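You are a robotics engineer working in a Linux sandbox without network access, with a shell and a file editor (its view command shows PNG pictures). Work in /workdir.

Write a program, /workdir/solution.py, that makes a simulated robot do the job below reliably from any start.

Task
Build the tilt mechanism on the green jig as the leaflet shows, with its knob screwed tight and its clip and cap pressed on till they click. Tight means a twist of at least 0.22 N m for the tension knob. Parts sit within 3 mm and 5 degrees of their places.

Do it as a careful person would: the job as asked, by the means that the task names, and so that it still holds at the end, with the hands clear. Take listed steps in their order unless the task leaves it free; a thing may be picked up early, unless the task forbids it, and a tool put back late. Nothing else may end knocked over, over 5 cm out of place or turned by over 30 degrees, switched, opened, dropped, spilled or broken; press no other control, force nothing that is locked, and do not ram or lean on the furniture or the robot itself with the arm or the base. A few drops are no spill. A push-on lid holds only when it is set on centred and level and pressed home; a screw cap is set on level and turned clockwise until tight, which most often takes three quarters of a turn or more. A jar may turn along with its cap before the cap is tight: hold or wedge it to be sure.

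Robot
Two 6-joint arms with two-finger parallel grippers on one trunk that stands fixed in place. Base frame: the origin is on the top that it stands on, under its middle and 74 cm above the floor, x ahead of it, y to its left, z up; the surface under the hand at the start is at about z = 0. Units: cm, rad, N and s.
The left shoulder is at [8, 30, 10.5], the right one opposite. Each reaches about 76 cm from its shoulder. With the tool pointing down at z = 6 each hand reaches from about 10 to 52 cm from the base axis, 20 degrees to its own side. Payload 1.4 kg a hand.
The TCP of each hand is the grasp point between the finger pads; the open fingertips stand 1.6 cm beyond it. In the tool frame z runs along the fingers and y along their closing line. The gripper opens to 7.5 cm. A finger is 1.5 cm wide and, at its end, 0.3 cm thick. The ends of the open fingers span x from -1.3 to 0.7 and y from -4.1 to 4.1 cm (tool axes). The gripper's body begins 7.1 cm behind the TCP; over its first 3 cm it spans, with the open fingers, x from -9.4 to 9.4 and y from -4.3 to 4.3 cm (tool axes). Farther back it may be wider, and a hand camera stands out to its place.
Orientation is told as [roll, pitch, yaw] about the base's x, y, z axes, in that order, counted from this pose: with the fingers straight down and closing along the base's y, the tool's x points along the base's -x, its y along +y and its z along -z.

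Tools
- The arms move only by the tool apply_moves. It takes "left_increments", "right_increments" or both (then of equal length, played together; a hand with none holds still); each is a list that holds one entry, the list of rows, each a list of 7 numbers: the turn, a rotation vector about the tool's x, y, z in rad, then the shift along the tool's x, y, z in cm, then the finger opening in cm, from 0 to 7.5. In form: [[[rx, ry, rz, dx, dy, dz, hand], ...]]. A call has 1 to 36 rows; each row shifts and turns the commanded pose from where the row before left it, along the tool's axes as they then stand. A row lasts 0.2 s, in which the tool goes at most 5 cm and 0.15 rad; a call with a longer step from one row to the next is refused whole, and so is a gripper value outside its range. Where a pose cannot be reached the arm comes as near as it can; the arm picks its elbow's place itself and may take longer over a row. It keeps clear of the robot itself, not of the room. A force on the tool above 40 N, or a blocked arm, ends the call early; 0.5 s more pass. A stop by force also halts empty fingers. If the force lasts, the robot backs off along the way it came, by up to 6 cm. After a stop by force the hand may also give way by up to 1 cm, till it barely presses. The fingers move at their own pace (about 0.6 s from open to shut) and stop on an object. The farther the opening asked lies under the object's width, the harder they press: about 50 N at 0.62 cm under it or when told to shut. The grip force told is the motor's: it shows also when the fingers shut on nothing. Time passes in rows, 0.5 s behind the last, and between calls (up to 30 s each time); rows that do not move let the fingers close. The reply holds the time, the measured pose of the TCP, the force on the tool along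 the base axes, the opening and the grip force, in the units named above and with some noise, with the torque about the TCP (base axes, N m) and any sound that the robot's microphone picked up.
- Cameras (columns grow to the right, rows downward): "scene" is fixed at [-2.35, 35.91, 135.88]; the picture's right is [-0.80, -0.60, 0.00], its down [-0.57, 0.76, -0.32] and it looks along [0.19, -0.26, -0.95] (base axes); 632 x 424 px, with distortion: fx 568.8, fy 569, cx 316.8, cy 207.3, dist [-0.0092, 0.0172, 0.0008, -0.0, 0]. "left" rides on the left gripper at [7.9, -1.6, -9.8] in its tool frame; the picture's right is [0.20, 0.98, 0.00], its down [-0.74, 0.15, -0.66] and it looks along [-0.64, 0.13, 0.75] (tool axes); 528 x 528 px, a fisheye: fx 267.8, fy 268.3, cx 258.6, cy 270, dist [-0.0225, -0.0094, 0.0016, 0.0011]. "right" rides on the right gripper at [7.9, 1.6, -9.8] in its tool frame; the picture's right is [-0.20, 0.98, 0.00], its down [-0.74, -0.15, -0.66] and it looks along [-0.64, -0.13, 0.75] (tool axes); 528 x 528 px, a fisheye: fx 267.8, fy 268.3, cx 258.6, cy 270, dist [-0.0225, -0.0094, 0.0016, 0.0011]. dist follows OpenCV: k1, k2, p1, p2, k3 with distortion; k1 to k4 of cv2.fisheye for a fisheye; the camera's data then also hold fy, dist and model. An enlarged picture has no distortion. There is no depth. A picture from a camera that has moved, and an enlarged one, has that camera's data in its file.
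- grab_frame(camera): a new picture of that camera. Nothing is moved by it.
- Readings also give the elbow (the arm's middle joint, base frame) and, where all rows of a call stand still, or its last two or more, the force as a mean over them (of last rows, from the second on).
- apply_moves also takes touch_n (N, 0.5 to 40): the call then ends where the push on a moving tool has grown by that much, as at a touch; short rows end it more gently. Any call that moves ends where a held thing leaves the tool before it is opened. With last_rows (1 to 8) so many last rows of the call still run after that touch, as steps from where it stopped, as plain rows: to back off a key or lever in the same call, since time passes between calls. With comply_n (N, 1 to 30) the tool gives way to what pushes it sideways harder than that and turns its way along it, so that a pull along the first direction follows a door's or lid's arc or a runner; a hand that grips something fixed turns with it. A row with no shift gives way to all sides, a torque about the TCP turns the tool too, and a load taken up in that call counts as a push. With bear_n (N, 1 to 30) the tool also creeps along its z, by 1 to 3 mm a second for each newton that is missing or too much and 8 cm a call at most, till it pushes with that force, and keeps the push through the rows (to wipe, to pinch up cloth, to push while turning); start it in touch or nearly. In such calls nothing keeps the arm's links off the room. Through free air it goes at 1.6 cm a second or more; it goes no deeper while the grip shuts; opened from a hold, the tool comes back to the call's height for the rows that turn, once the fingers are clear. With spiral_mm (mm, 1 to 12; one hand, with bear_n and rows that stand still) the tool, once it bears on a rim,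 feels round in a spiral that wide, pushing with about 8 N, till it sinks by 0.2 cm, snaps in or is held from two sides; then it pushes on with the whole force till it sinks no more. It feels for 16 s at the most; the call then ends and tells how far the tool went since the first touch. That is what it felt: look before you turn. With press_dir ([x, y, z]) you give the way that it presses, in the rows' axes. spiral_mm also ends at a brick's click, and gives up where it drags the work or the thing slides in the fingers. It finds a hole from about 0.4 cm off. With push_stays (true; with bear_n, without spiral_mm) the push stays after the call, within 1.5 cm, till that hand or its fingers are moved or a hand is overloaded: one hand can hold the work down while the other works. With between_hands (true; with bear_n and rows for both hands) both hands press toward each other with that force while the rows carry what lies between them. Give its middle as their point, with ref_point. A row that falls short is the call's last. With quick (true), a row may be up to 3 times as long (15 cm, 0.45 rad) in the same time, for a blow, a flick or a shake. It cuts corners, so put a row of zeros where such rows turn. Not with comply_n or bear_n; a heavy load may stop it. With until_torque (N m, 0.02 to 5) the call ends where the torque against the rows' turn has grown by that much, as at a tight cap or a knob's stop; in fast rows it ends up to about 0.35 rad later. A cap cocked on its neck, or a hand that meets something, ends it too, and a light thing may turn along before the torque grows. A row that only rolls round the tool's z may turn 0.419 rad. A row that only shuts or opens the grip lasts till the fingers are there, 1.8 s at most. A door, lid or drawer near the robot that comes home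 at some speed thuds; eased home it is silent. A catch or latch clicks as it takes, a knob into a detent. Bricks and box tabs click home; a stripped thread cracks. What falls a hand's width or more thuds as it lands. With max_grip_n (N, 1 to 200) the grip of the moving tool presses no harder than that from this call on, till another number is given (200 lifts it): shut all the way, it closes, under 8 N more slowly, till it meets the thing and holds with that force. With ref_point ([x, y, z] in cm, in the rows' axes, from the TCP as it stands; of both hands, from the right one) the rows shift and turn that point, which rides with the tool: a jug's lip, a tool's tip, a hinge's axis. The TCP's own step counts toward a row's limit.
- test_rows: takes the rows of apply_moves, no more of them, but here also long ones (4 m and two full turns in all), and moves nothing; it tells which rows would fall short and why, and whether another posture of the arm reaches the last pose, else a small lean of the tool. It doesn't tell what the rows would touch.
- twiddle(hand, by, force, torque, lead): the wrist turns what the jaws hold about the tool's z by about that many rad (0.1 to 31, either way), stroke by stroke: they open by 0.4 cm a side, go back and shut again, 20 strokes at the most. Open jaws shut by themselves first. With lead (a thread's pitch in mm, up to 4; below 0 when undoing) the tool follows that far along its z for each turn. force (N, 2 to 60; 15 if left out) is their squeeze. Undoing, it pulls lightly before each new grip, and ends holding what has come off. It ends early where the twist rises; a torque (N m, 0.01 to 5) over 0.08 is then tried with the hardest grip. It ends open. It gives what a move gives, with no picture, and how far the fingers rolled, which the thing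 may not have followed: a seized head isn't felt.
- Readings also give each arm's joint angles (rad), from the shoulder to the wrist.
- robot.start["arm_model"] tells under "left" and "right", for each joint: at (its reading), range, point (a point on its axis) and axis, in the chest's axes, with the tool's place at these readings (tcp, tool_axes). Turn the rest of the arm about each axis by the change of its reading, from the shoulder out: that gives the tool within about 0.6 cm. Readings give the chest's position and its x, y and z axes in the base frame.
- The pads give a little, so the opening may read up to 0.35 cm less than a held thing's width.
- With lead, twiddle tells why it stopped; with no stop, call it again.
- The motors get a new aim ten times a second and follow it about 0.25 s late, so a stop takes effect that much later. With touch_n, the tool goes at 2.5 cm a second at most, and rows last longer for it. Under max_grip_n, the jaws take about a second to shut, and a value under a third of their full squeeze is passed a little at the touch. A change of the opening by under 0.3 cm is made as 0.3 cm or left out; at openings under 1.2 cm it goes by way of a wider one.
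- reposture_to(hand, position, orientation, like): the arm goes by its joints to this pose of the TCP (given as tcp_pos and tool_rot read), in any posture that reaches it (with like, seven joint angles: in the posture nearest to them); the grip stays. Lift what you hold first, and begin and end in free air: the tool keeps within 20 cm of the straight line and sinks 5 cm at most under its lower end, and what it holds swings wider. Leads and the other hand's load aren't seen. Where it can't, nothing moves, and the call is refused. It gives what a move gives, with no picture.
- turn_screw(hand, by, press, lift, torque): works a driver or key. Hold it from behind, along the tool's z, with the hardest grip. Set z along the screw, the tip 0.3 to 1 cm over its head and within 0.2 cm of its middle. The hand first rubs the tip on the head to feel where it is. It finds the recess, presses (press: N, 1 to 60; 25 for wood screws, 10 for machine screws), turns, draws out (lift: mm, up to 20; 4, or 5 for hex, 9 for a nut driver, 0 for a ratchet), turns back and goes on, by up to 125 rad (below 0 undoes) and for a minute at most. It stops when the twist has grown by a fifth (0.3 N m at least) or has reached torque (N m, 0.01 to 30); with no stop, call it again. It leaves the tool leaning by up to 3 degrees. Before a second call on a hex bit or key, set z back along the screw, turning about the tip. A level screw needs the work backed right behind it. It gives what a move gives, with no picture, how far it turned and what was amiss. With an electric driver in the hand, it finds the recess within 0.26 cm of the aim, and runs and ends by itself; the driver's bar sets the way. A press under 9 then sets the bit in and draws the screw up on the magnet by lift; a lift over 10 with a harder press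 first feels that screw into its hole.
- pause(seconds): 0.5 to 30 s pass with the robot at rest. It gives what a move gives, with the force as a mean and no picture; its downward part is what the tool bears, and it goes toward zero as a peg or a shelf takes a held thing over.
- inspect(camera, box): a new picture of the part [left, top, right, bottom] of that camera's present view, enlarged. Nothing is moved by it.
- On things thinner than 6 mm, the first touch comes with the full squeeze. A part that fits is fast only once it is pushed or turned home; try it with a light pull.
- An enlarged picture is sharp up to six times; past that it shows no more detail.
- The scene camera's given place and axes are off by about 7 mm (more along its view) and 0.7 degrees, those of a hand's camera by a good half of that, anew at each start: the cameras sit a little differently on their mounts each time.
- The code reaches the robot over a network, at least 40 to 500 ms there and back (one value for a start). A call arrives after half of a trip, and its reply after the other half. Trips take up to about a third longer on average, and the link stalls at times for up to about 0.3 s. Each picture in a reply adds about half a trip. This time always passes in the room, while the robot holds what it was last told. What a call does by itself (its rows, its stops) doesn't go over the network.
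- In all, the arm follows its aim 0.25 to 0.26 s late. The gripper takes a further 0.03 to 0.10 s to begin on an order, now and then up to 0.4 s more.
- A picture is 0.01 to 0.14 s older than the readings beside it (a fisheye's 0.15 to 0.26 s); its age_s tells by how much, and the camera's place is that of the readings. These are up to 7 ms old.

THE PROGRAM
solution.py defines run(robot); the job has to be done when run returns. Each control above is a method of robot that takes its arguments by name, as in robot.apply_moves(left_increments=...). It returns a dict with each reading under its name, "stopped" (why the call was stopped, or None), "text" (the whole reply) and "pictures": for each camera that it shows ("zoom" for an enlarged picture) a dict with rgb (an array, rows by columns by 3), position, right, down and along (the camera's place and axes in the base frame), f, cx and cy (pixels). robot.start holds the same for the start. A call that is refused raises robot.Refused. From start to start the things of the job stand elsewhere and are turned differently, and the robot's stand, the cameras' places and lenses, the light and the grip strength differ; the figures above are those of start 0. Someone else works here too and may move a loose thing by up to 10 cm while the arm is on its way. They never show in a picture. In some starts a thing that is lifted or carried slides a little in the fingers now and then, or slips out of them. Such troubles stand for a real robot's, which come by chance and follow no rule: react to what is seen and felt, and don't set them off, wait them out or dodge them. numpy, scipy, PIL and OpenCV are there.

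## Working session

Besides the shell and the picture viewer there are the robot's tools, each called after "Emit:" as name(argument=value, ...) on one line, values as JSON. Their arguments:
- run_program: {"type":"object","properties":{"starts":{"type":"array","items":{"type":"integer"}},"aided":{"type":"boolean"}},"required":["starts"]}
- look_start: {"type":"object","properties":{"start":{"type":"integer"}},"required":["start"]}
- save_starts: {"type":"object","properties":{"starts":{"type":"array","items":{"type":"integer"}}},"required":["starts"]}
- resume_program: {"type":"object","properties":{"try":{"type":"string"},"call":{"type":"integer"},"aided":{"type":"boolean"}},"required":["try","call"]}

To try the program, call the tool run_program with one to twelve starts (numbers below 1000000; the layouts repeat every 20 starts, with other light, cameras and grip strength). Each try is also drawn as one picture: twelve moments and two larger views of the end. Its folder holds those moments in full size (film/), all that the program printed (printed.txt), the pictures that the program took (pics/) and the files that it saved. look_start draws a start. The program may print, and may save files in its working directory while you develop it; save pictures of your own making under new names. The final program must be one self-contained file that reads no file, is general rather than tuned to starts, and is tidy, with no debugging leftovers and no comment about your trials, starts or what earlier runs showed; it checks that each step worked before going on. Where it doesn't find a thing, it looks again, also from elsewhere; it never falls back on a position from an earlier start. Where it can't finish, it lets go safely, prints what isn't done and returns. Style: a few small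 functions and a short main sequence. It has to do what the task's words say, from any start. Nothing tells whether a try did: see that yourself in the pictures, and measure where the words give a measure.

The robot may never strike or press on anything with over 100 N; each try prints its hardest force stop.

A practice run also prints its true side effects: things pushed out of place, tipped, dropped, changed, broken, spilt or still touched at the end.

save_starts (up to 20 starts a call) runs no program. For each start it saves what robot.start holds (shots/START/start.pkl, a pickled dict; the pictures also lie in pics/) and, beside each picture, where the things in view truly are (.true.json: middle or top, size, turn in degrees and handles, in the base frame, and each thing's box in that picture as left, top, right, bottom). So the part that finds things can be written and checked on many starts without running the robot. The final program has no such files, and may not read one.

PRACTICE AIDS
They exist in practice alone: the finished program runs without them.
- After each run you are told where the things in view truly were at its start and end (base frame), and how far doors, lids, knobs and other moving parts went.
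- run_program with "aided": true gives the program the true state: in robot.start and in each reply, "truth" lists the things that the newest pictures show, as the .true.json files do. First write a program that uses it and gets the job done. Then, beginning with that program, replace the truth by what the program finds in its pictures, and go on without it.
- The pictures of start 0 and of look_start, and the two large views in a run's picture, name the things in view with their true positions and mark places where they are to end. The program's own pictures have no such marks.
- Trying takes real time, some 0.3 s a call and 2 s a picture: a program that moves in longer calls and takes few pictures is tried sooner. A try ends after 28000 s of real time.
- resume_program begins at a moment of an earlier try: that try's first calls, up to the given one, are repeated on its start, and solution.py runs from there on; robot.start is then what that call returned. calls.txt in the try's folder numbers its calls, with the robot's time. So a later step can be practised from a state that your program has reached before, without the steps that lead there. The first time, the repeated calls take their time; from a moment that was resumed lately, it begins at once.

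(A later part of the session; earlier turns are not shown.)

```bash
cd /workdir/src; cat i_job.py y_dev.py final.py z_all.py z_drop.py
```

```text
# ---------------------------------------------------------------- the steps of the job

TIGHT = 0.55
PROUD = {CLIP: 1.5, KNOB: 0.6, CAP: 0.3}
PUSH = {PIN: 1.2, CLIP: 2.3, CAP: 1.3}
PECKS = 0.16 * np.array(sorted(itertools.product(range(-3, 4), range(-2, 3)), key=lambda at: np.hypot(0.8 * at[0], at[1]))[:17])


def peck_offsets(load):
    """Offsets at which to try the part, first along the line of sight, which the camera judges least well."""
    way = load.part.way
    if load.part is CLIP:
        return list(np.outer((0, 0, -1, 1, -2, 2, -3, 3, 0), 0.14 * X if load.hold.width > 2 else 0.25 * Y))
    across = np.cross(way, carry(load.pose, NOSE.get(load.part, 0 * X)) - (load.arm.tool @ load.arm.mount())[:3, 3])
    return list(PECKS @ [np.cross(across, way), across] / norm(across))


def feed(cell, load, aside):
    """Aims the held part at its seat and feeds it in; tells whether it has gone in."""
    arm, part = load.arm, load.part
    proud = PROUD.get(part, 0.0)
    arm.glide(load.tool_at(part.before(0.9) + aside), 1.0)
    align(cell, load, part.before(0.7) + aside)
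    for station in (part.mouth - 1.0, 3.3) if part is HOUSING else ():
        slide_in(load, aside, station)
        observe(cell, load, carry(load.pose, -5.7 * X))
        if load.left() > station + 0.6:
            return False
        arm.settle(load.tool_at(load.offset()), 0.08, np.array([1, 1, 0]))
    if not slide_in(load, aside, proud):
        return False
    press(load, PUSH.get(part, 0.5), load.left() + 0.5)
    arm.glide(arm.tool)
    observe(cell, load, carry(load.jig, load.goal[:3, 3]))
    note("FED", part.name, load.left(), load.clicked, gap(load.jig @ load.goal, load.pose), judge(part))
    show(load.pictures[1], (JIG.shape, load.jig), (load.part.shape, load.pose)); del load.pictures
    deep = load.left() < min(proud, 0.6) + (0.3 if part is CAP else 0.6)
    return load.clicked or (deep and load.astray() < (1.6 if part is CLIP else 0.9))


def insert(cell, load):
    """Brings the held part into its seat. Where it jams, draws it back; where it misses, aims a little aside."""
    arm, part = load.arm, load.part
    cell.travel(arm, load.tool_at(part.before(1.3)))
    offsets = peck_offsets(load)
    for _ in range(len(offsets)):
        note("PECK", part.name, offsets[0])
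        if feed(cell, load, offsets[0]):
            return
        if part is CLIP or load.left() > part.mouth - 0.6:
            offsets.pop(0)
        arm.glide(shifted(arm.tool, (load.left() - part.mouth - 1.3) * part.way), 0.7)
    raise Trouble(f"the {part.name} doesn't go into its seat")


def circling(cell, load, tool):
    """The tool's pose turned clockwise about the stud, in steps of 0.07 rad, as far as the arm can take it."""
    axis = load.jig @ pose(STUD)
    tools = np.array([axis @ flat(yaw=-0.07 * step) @ inv(axis) @ tool for step in range(40)])
    good = (load.arm.reach(tools)[1] > 0.12) & (clearance(tools, hand_shapes(load.arm, 6.0), cell.obstacles(KNOB)) > 0.5)
    return tools[:np.argmin(np.r_[good, False])]


def nearest(stroke, tool):
    return np.argmin(norm(gap(stroke, tool)[:, :3], axis=1))


def tighten(arm, stroke):
    """Turns on in small steps along the stroke while the twist is high; tells whether the knob got tight."""
    for count, tool in enumerate(stroke[nearest(stroke, arm.tool) + 1:]):
        arm.trace(tool[None])
        arm.rest()
        note("   twist", arm.torque, gap(arm.reading, arm.aim), arm.width)
        if arm.torque[2] > TIGHT or (count > 1 and arm.torque[2] < TIGHT / 3):
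            break
    return arm.torque[2] > TIGHT


def screw(cell, load):
    """Turns the knob down the stud, stroke by stroke, until it is tight."""
    arm = load.arm
    grips = [load.jig @ hand_pose(STUD + 11.6 * Z, yaw, 0.45) @ pose(-TIPS) for yaw in np.arange(-0.6, 2.4, 0.1)]
    stroke = max((circling(cell, load, tool) for tool in grips), key=len)
    note("stroke", len(stroke), len(stroke) and heading(stroke[0] @ pose(axes=DOWN)))
    if len(stroke) < 6:
        raise Trouble("the hand can't turn the tension knob")
    first = circling(cell, load, shifted(arm.tool, -0.4 * Z))
    if len(first) > 2:
        arm.trace(first[2::2], until_torque=0.35)
    for _ in range(int(60 / 0.07 / len(stroke))):
        arm.glide(arm.tool)
        arm.fingers(6.0)
        arm.trace(shifted(stroke, 0.3 * Z)[nearest(stroke, arm.tool)::-2])
        arm.fingers(0)
        free = arm.trace(stroke[2::2], until_torque=0.35)
        note("turned", free, arm.torque, gap(arm.reading, arm.aim), arm.width)
        load.check()
        if not free and tighten(arm, stroke):
            return
    raise Trouble("the tension knob doesn't get tight")


def thumb(cell, load):
    """Pushes a part that has been let go on into its seat, with the shut fingertips."""
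    arm, part, way = load.arm, load.part, load.part.way
    back = carry(load.goal, (-2.1, 0, -0.3) if part is PIN else part.shape.skin[:, 2].max() * Z)
    yaw = heading(load.goal @ load.grasp @ pose(axes=DOWN))
    tools = np.array([load.jig @ hand_pose(back, yaw, lean) @ pose(-TIPS) for lean in np.arange(0.05, 0.6, 0.05)])
    leaning = 0.1 * np.arange(len(tools)) * (-1 if part is PIN else 1)
    tool = tools[np.argmin(strain(arm, tools, -way, 0.0, cell.obstacles(part)) + leaning)]
    arm.fingers(0)
    if part is PIN:
        cell.travel(arm, withdrawn(arm, shifted(tool, -2.5 * way)))
    arm.glide(shifted(tool, -2.5 * way))
    arm.settle(shifted(tool, -1.3 * way), 0.1)
    press(load, PUSH[part] + 0.5, 2.5)
    note("THUMB", part.name, load.clicked, gap(tool, arm.tool), judge(part))
    arm.glide(shifted(arm.tool, -2.0 * way))
    arm.glide(withdrawn(arm, arm.tool))


def confirm(cell, load):
    """Checks that the part that has been let go is home: a push fit by its click, a loose part by sight."""
    part = load.part
    if part in (CLIP, CAP):
        for _ in range(2):
            if not load.clicked:
                thumb(cell, load)
        if not load.clicked:
            raise Trouble(f"the {part.name} doesn't click")
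    elif part is not KNOB:
        if part is PIN:
            thumb(cell, load)
        seat = load.jig @ load.goal
        fit = sight(cell, load.arm, part, seat, 0.6)
        note("CONFIRM", part.name, fit.share, gap(seat, fit.pose), judge(part))
        if fit.share < 0.65 * LEAST_SHARE[part] or norm(gap(seat, fit.pose)[3:]) > 0.8:
            raise Trouble(f"the {part.name} hasn't stayed in its seat")


def fetch(cell, part):
    """Takes the part in a grip that serves for fitting it, by way of the table if need be; None if it lies in its seat."""
    for _ in range(5):
        plan = hover(cell, part, True)
        if part not in (PIN, *PROUD) and part.sits(cell.places[part]):
            note("SITS", part.name, judge(part))
            cell.places[part] = part.seat
            return None
        load = pick(cell, part, plan)
        practice_drop(load)
        if load.seats:
            return load
        set_down(cell, load.goal)
        if not part.disorder(load.goal):
            cell.fallen.discard(part)
    raise Trouble(f"the {part.name} can't be brought into a good grip")


def build_in(cell, part):
    """Fetches the part and fits it, unless it is found lying in its seat."""
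    load = fetch(cell, part)
    if load:
        checkpoint(part.name + " held", cell)
        insert(cell, load)
        if part is KNOB:
            screw(cell, load)
        load.arm.glide(load.arm.tool)
        let_go(cell)
        confirm(cell, load)


def put_aside(cell, part):
    load = pick(cell, part, hover(cell, part, False))
    set_down(cell, load.goal)


def in_the_way(cell, part):
    """The later parts that lie where this one will reach out over the table."""
    later = [other for other in PARTS[PARTS.index(part) + 1:] if other in cell.places]
    return [other for other in later
            if part.shape.distance(carry(inv(part.seat) @ cell.places[other], other.shape.skin)).min() < 1.2]


def refuge(cell, load):
    """Where to put the held part back: where it came from, but the clip on the table, as its slot in the rest is narrow."""
    if load.part is not CLIP or CLIP.disorder(load.origin):
        return load.origin
    spots = np.array([spot @ flat(yaw=yaw) for spot in free_spots(CLIP, 0, cell.obstacles()) for yaw in ALL_YAWS[::3]])
    return spots[np.argmin(strain(load.arm, spots @ load.grasp, RAISE * Z, load.hold.width + 1.0, cell.obstacles()))]


def free_hands(cell):
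    """After a mishap, puts back what is still held and lifts the open hands off the work."""
    load = cell.load
    if load and load.arm.width > EMPTY:
        inside = load.astray() < 3 and load.left() < load.part.mouth + 1
        load.arm.glide(shifted(load.arm.tool, (load.left() - load.part.mouth - 1.5) * load.part.way if inside else Z), 0.7)
        set_down(cell, refuge(cell, load))
    cell.load = None
    for arm in cell.arms:
        if arm.grip == 0:
            arm.fingers(arm.width + 1.0, max_grip_n=200)
        if arm.tool[2, 3] < 15:
            arm.glide(withdrawn(arm, arm.tool))


def persist(cell, step, part):
    """Does a step with a part; after a mishap, finds the part and tries anew."""
    mishaps = 0
    while True:
        try:
            if mishaps:
                cell.fallen.add(part)
                free_hands(cell)
            else:
                take_stock(cell, part)
            return step(cell, part)
        except Trouble as trouble:
            note("TROUBLE", trouble)
            mishaps += 4 if isinstance(trouble, Impasse) else 1
            if mishaps >= 9:
                raise
            print(f"Trying again: {trouble}.")


def prepare(cell):
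    """Finds the jig, calibrates both arms on it, and finds the parts."""
    survey(cell)
    for arm in cell.arms:
        study_fingers(arm)
    for arm in cell.arms:
        study_jig(cell, arm)
        note('flaws', arm.flaws / FLAW_SPREAD)
    find(cell, SEARCH_ORDER, lookouts(cell))


def stand_clear(robot, cell):
    """Puts down what is still held and takes both hands away from the work, as far as that goes."""
    for step in (free_hands, free_hands, *(functools.partial(Cell.park, arm=arm) for arm in cell.arms)):
        try:
            step(cell)
        except (Trouble, robot.Refused) as trouble:
            print(f"While clearing the hands: {trouble}.")


def work(robot, cell, todo):
    try:
        if JIG not in cell.places: prepare(cell)
        while todo:
            checkpoint(todo[0].name, cell)
            for other in in_the_way(cell, todo[0]):
                persist(cell, put_aside, other)
            persist(cell, build_in, todo[0])
            todo.pop(0)
    except (Trouble, robot.Refused) as trouble:
        print(f"Stopped: {trouble}. Not fitted: {', '.join(part.name for part in todo)}.")
    stand_clear(robot, cell)

import pickle as _pk, time as _tm, os as _os
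np.set_printoptions(precision=2, suppress=True, linewidth=220)
_T0 = _tm.time(); _LOG = []; _N = [0]
def _fmt(a):
    if isinstance(a, np.ndarray):
        if a.shape == (6,): a = np.r_[np.degrees(a[:3]), a[3:]]
        return '[' + ' '.join(f'{v:.2f}' for v in a.ravel()) + ']'
    return f'{a:.2f}' if isinstance(a, float) else str(a)
def note(*args):
    with open('notes.txt', 'a') as f: f.write(f'{len(_LOG):4d} ' + ' '.join(_fmt(a) for a in args) + '\n')
def overlay(pic, *items):
    im = (255 * (pic.data['rgb'] / 255.) ** .7).astype(np.uint8)
    for j, (shape, T) in enumerate(items):
        m, uv, n = pic.outline(shape, T)
        for p, q in zip(uv, n):
            t = np.array([-q[1], q[0]]) * 1.0
            cv2.line(im, tuple(((p - t) * 16).astype(int)), tuple(((p + t) * 16).astype(int)), [(255, 0, 255), (0, 255, 255), (255, 255, 0)][j % 3], 1, cv2.LINE_AA, 4)
    return im
def show(pic, *items):
    _os.makedirs('ov', exist_ok=True); _N[0] += 1
    cv2.imwrite(f'ov/{len(_LOG):04d}_{_N[0]:03d}.jpg', overlay(pic, *items)[:, :, ::-1], [1, 92])
def dump_scene(pic):
    _os.makedirs('ov', exist_ok=True); cv2.imwrite(f'ov/{len(_LOG):04d}_000.jpg', np.clip(np.exp(pic.tone) - 16, 0, 255).astype(np.uint8)[:, :, ::-1])
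DROP = dict(parts=set())
def practice_drop(load):
    if load.part in DROP['parts'] and (load.seats or not DROP.get('late')):
        DROP['parts'].remove(load.part); DROP['now'] = 1 if DROP['rng'].random() < DROP.get('early', 0.6) else int(DROP['rng'].integers(2, DROP.get('last', 16)))
_CUR = {}
_search, _close_ups, _examine_fallen = search, close_ups, examine_fallen
def search(cell, camera, thing, near=None):
    _CUR['cell'] = cell; return _search(cell, camera, thing, near)
def close_ups(*a):
    _CUR['pics'] = _close_ups(*a); return _CUR['pics']
def examine_fallen(camera, part, guess, *a):
    fit = _examine_fallen(camera, part, guess, *a); t = judge.truth.get(part.name)
    if t is not None and 'cell' in _CUR:
        cell = _CUR['cell']; enc = lambda d: dict(d, rgb=cv2.imencode('.png', d['rgb'])[1]); _os.makedirs('cases', exist_ok=True)
        whole = next(r['pictures'][k['camera']] for n, k, r in _LOG[::-1] if n == 'grab_frame')
        _pk.dump(dict(part=part.name, guess=guess, reach=1.2 + part.size / 8, places={k.name: v for k, v in cell.places.items()}, base=cell.base,
            leaflet=cell.fixtures.get(LEAFLET), rest=cell.fixtures.get(REST), pics=[enc(p.data) for p in _CUR['pics']], whole=whole, cam=_CUR['pics'][0].pose,
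            hand=None if camera.name == 'scene' else (round(camera.width, 1), camera.side, camera.tool), before=enc(cell.before.data),
            true=np.array(t['centre']) - judge.jig, tilt=t['tilt'], yaw=t['yaw'], size=t.get('size'), share=fit.share, pose=fit.pose), open(f'cases/{len(_LOG):04d}.pkl', 'wb'))
    return fit
class Spy:
    """Logs every call; can first replay the log of an earlier try."""
    def __init__(s, robot, replay=None, upto=0):
        s.robot, s.start, s.old = robot, robot.start, []
        if replay:
            s.start, old = _pk.load(open(replay, 'rb')); s.old = old[:upto]
        s.Refused = getattr(robot, 'Refused', Exception)
    def __getattr__(s, name):
        def call(**kw):
            if len(_LOG) < len(s.old):
                n, k, r = s.old[len(_LOG)]
                assert n == name, (len(_LOG), n, name)
                r = dict(r)
                if r.get('pictures'): r['pictures'] = {c: dict(p, rgb=cv2.imdecode(p['rgb'], 1)) for c, p in r['pictures'].items()}
            elif name == 'apply_moves' and DROP.get('now') and not DROP.update(now=DROP['now'] - 1) and not DROP['now']:
                key = next(iter(kw)); rows = [list(x) for x in kw[key][0]]; k = DROP['rng'].integers(int(len(rows) * DROP.get('late', 0)), len(rows)); rows += [[0.0] * 7] * 3
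                for row in rows[k:]: row[6] = 7.5 if len(rows) > 7 else min(7.5, _LOG[-1][2].get(key[:-10] + 'grip_width', 5) + 1.2)
                s.robot.apply_moves(**{key: [rows[:k + 3]]})
                r = dict(s.robot.apply_moves(**{key: [[[0] * 7]]}), stopped='practice'); note('PRACTICE DROP at row', k, 'of', len(rows))
            else:
                r = getattr(s.robot, name)(**kw)
            keep = dict(r)
            if r.get('pictures'): keep['pictures'] = {c: dict(p, rgb=cv2.imencode('.png', p['rgb'])[1]) for c, p in r['pictures'].items()}
            _LOG.append((name, kw, keep)); judge.feed(r)
            extra = [l for l in r['text'].split('\n') if not l.startswith(('time', 'left_', 'right_', 'chest', 'left joints allow', 'right joints allow', 'stops so far')) and l.strip()]
            if name not in ('grab_frame', 'inspect', 'test_rows') and extra: note('   >>', name, ' | '.join(extra)[:300])
            return r
        return call
    def save(s):
        _pk.dump((s.start, _LOG), open('calls.pkl', 'wb'))
        note('real time', _tm.time() - _T0, 'cpu', _tm.process_time())
def _named():
    g = dict(globals()); d = {k: v for k, v in g.items() if isinstance(v, (Thing, Shape)) or (isinstance(v, type) and v.__module__ == Part.__module__)}
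    for p in PARTS:
        d[p.name + '.shape'] = p.shape
        for i, h in enumerate(p.holds + p.falls.holds): d[f'{p.name}.{i}'] = h
    return d
def checkpoint(tag, *state):
    ids = {id(v): k for k, v in _named().items()}
    class P(_pk.Pickler):
        def persistent_id(s, o): return 'robot' if isinstance(o, Spy) else ids.get(id(o))
    _os.makedirs('cp', exist_ok=True); note('CHECKPOINT', tag)
    with open(f'cp/{len(_LOG)}.pkl', 'wb') as f: P(f).dump(state)
def restore(robot, run, call):
    import glob
    d = dict(_named(), robot=robot)
    class U(_pk.Unpickler):
        def persistent_load(s, k): return d[k]
    _LOG.extend([('old', {}, {})] * call)
    robot.start = _pk.load(open(glob.glob(f'/workdir/runs/{run}*/calls.pkl')[0], 'rb'))[0]
    judge.jig = None; judge.feed(robot.start)
    return U(open(glob.glob(f'/workdir/runs/{run}*/cp/{call}.pkl')[0], 'rb')).load()
def true_places(start):
    t = {x['name']: x for x in start['truth']}
    jig = pose([*t['mounting plate']['centre'][:2], 0]); out = {}
    for part in PARTS:
        x = t.get(part.name)
        if x is None: continue
        turn, off = {'height lever': (90, 5.4), 'rocker housing': (0, 6.3), 'pivot pin': (90, -3.35), 'pin clip': (90, 0)}.get(part.name, (0, 0))
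        out[part] = inv(jig) @ flat([*x['centre'][:2], part.lying], np.radians(x['yaw'] + turn)) @ pose([off, 0, 0])
    return jig, out

class _Judge:
    """True state beside an estimate, in aided runs."""
    base = np.eye(4); truth = {}; jig = None
    def feed(s, r):
        for t in r.get('truth') or []:
            s.truth[t['name']] = t
            if t['name'] == 'mounting plate' and s.jig is None: s.jig = np.array([*t['centre'][:2], 0])
    def __call__(s, thing, place=None, jig=None):
        t = s.truth.get(thing.name)
        if t is None or s.jig is None: return ''
        c = np.array(t['centre']) - s.jig
        if jig is not None:
            lo, hi = thing.shape.skin.min(0), thing.shape.skin.max(0)
            return f"est-true {_fmt(carry(inv(jig) @ place, (lo + hi) / 2) - c)} tilt {t['tilt']}"
        if place is None: return f"TRUE {_fmt(c)} yaw {t['yaw']} tilt {t['tilt']}"
        T = true_places(dict(truth=[t, dict(name='mounting plate', centre=s.jig)]))[1][thing]
        d = norm(carry(T, thing.middle) - carry(place, thing.middle))
        return f"{'RIGHT' if d < 2 else 'WRONG'} {d:.2f} {np.degrees(wrap(heading(place) - heading(T), 2 * np.pi / thing.symmetry)) if thing.symmetry < 9 else 0:.1f}"
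judge = _Judge()
def run(robot):
    spy = Spy(robot); judge.truth = {}; judge.jig = None; judge.feed(robot.start)
    try: job(spy)
    finally: spy.save()

"""Writes the final single file from the sources, without the development lines."""
import glob,re,sys
out=[]
for f in sorted(glob.glob('/workdir/src/[a-x]_*.py')):
    text=open(f).read().strip('\n')
    lines=[l for l in text.split('\n') if not re.match(r'\s*(note|show|checkpoint|practice_drop|dump_scene)\(|\s*judge\.base|\s*load\.pictures = ',l)]
    out.append('\n'.join(lines))
s='\n\n\n'.join(out)+'\n'
def sub(a,b):
    global s
    assert s.count(a)==1,a
    s=s.replace(a,b)
sub('def work(robot, cell, todo):\n','def run(robot):\n    cell, todo = Cell(robot), list(PARTS)\n')
sub('if JIG not in cell.places: prepare(cell)','prepare(cell)')
open(sys.argv[1],'w').write(s)
def job(robot):
    work(robot, Cell(robot), list(PARTS))

def job(robot):
    seed = 1 + int(robot.start['pictures']['scene']['rgb'].sum())
    DROP.clear(); DROP.update(rng=np.random.default_rng(seed), late=0.3, early=0.6, last=14)
    DROP['parts'] = [p for p in PARTS if DROP['rng'].random() < (0.25 if p in (LEVER, HOUSING) else 0.4)]
    note('DROPS', [p.name for p in DROP['parts']])
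    work(robot, Cell(robot), list(PARTS))
```

Emit:
resume_program(try="037_start240", call=380)

```text
start 240: the program ran to its end; ended at 1490 s after 566 calls; force stops 0; side effects: none; picture: runs/040_start240/film.png
truly, at the start (base frame, cm): rubber stop middle [30.2, 16.3, 0.7], turned -146.0 degrees; height lever middle [27.5, 36.7, 0.7], turned -161.0 degrees; rocker housing middle [49.9, 32.4, 2.6], turned 78.0 degrees; pivot pin middle [34.2, -20.2, 2.6], turned -101.0 degrees; spring cup middle [21.8, -9.9, 0.6], turned -140.0 degrees; tension spring middle [9.6, -15.9, 2.0], turned -120.0 degrees; thrust disc middle [27.1, -36.6, 0.5], turned -142.0 degrees; pin clip middle [33.4, -24.9, 3.8], turned -101.0 degrees; tension knob middle [47.5, -23.8, 1.5], turned 35.0 degrees; knob cap middle [22.3, -1.3, 0.9], turned 166.0 degrees; pin rest middle [33.9, -22.6, 1.4], turned -101.0 degrees; mounting plate middle [41.4, -2.0, 6.6], turned -90.0 degrees; stock box middle [69.9, 45.0, 4.5], turned -87.0 degrees; stock box middle [68.9, -48.0, 5.0], turned -92.0 degrees; tilt mechanism leaflet middle [65.0, -2.6, 13.3], turned -92.0 degrees
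truly, at the end (base frame, cm): height lever middle [35.9, 2.0, 2.0], turned -90.0 degrees; rocker housing middle [41.4, -1.9, 5.4], turned -90.0 degrees; pivot pin middle [41.6, -2.5, 3.9], turned -90.0 degrees; spring cup middle [21.8, -9.9, 0.6], turned -140.0 degrees; tension spring middle [9.6, -15.9, 2.0], turned -120.0 degrees; thrust disc middle [27.1, -36.6, 0.5], turned -142.0 degrees; pin clip middle [45.9, -5.0, 3.9], turned 95.0 degrees; tension knob middle [47.5, -23.8, 1.5], turned 35.0 degrees; knob cap middle [22.3, -1.3, 0.9], turned 166.0 degrees; pin rest middle [33.9, -22.6, 1.4], turned -101.0 degrees
Trying again: the pin clip has slipped out of the fingers.
Trying again: the pin clip lies where no hand gets at it.
Stopped: the pin clip lies where no hand gets at it. Not fitted: pin clip.
```

```bash
cd /workdir/runs; ls -dt */ | head -2; d=$(ls -dt */ | head -1); grep 'TROUBLE\|plan \|>>\| fallen\|hover\| grip \|PRACT\|FED\|CONFIRM\|THUMB\|NO PLAN\|HUNCH\|SITS\|PECK' $d/notes.txt | cut -c1-200
```

```text
040_start240/
039_start262/
 385 plan pin clip 1.08 right 2.37 2.00 -0.19 0.45 [3.85 -0.47 1.30] [0.00 0.00 0.00] goal tilt 0.00 True
 389 hover [0.07 -0.03 -1.48 0.09 -0.24 -0.17]
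 397 grip 2.30 50.20 [-2.30 -1.50 0.40] [2.20 0.01 5.66]
 400 PRACTICE DROP at row 12 of 19
 401 TROUBLE the pin clip has slipped out of the fingers
 406 fallen pin clip scene 0.77 71.01 2  est tilt 52.27
 406 NO PLAN pin clip [7.23 -2.13 0.27] 2
 409 fallen pin clip scene 0.77 73.20 2  est tilt 51.78
 410 fallen pin clip scene 0.58 53.01 2  est tilt 62.67
 424 fallen pin clip left 0.53 105.48 2  est tilt 89.87
 437 fallen pin clip left 0.40 57.43 2  est tilt 84.93
 438 fallen pin clip left 0.65 72.00 2  est tilt 59.86
 465 fallen pin clip right 0.23 28.31 1  est tilt 86.55
 466 fallen pin clip right 0.60 42.98 2  est tilt 87.11
 466 HUNCH pin clip [7.21 -2.14 0.23]
 466 NO PLAN pin clip [7.21 -2.14 0.23] 2
 470 fallen pin clip scene 0.80 74.89 2  est tilt 52.46
 471 fallen pin clip scene 0.47 38.20 2  est tilt 107.46
 484 fallen pin clip left 0.48 64.90 2  est tilt 107.75
 497 fallen pin clip left 0.42 60.78 2  est tilt 86.32
 498 fallen pin clip left 0.69 75.45 2  est tilt 59.93
 524 fallen pin clip right 0.91 31.00 2  est tilt 112.32
 524 NO PLAN pin clip [9.25 0.66 2.88] 2
 528 fallen pin clip scene 0.80 79.64 2  est tilt 52.41
 529 fallen pin clip scene 0.35 46.95 2  est tilt 91.03
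 542 fallen pin clip left 0.54 99.45 2  est tilt 87.12
 542 NO PLAN pin clip [12.37 -14.72 0.53] 2
 546 fallen pin clip scene 0.75 78.43 2  est tilt 52.27
 547 fallen pin clip scene 0.55 54.02 2  est tilt 64.11
 560 fallen pin clip left 0.38 68.47 2  est tilt 89.28
 573 fallen pin clip left 0.39 58.13 2  est tilt 87.28
 574 fallen pin clip left 0.46 78.98 2  est tilt 86.08
 600 fallen pin clip right 0.89 31.00 2  est tilt 112.48
 601 fallen pin clip right 0.60 39.77 2  est tilt 88.77
 601 HUNCH pin clip [7.23 -2.12 0.23]
 601 NO PLAN pin clip [7.23 -2.12 0.23] 2
 605 fallen pin clip scene 0.75 72.33 2  est tilt 52.42
 606 fallen pin clip scene 0.57 58.95 2  est tilt 63.71
 619 fallen pin clip left 0.41 74.40 2  est tilt 88.14
 632 fallen pin clip left 0.74 41.72 2  est tilt 63.56
 632 NO PLAN pin clip [12.83 -11.51 0.56] 2
 632 TROUBLE the pin clip lies where no hand gets at it
 636 fallen pin clip scene 0.78 69.50 2  est tilt 52.41
 637 fallen pin clip scene 0.68 45.71 2  est tilt 65.29
 650 fallen pin clip left 0.41 79.42 2  est tilt 62.25
 663 fallen pin clip left 0.44 61.22 2  est tilt 86.67
 664 fallen pin clip left 0.67 71.42 2  est tilt 59.97
 690 fallen pin clip right 0.46 48.00 2  est tilt 64.17
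 691 fallen pin clip right 0.62 39.49 2  est tilt 87.92
 691 HUNCH pin clip [7.25 -2.14 0.23]
 691 NO PLAN pin clip [7.25 -2.14 0.23] 2
 695 fallen pin clip scene 0.75 73.00 2  est tilt 52.20
 696 fallen pin clip scene 0.54 44.66 2  est tilt 66.25
 709 fallen pin clip left 0.52 103.92 2  est tilt 87.68
 709 NO PLAN pin clip [10.70 -15.59 1.54] 2
 713 fallen pin clip scene 0.77 75.00 2  est tilt 52.42
 714 fallen pin clip scene 0.59 49.26 2  est tilt 64.17
 727 fallen pin clip left 0.39 73.97 2  est tilt 82.84
 740 fallen pin clip left 0.40 57.04 2  est tilt 87.50
 741 fallen pin clip left 0.62 66.80 2  est tilt 59.85
 767 fallen pin clip right 0.93 51.00 2  est tilt 64.54
 767 NO PLAN pin clip [13.18 2.38 0.39] 2
 771 fallen pin clip scene 0.79 77.19 2  est tilt 52.28
 772 fallen pin clip scene 0.54 49.57 2  est tilt 64.68
 785 fallen pin clip left 0.39 71.58 1  est tilt 84.40
 798 fallen pin clip left 0.63 35.43 2  est tilt 63.68
 799 fallen pin clip left 0.48 81.75 2  est tilt 84.96
 825 fallen pin clip right 0.93 51.00 2  est tilt 64.35
 826 fallen pin clip right 0.44 54.90 2  est tilt 85.55
 826 HUNCH pin clip [7.22 -2.12 0.27]
 826 NO PLAN pin clip [7.22 -2.12 0.27] 2
 830 fallen pin clip scene 0.80 78.71 2  est tilt 52.32
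 831 fallen pin clip scene 0.61 61.66 2  est tilt 64.85
 844 fallen pin clip left 0.44 82.10 2  est tilt 88.29
 857 fallen pin clip left 0.38 69.55 2  est tilt 83.83
 858 fallen pin clip left 0.48 78.32 2  est tilt 86.18
 884 fallen pin clip right 0.44 57.30 2  est tilt 86.26
 885 fallen pin clip right 0.78 35.66 2  est tilt 61.43
 885 HUNCH pin clip [7.23 -2.13 0.24]
 885 NO PLAN pin clip [7.23 -2.13 0.24] 2
 889 fallen pin clip scene 0.78 74.66 2  est tilt 52.22
 890 fallen pin clip scene 0.59 55.91 2  est tilt 63.99
 903 fallen pin clip left 0.46 75.14 2  est tilt 110.82
 916 fallen pin clip left 0.37 55.57 1  est tilt 86.56
 917 fallen pin clip left 0.75 42.10 2  est tilt 63.98
 943 fallen pin clip right 0.50 60.90 2  est tilt 63.55
 944 fallen pin clip right 0.47 58.39 2  est tilt 86.72
 944 HUNCH pin clip [7.23 -2.14 0.25]
 944 NO PLAN pin clip [7.23 -2.14 0.25] 2
 944 TROUBLE the pin clip lies where no hand gets at it
```

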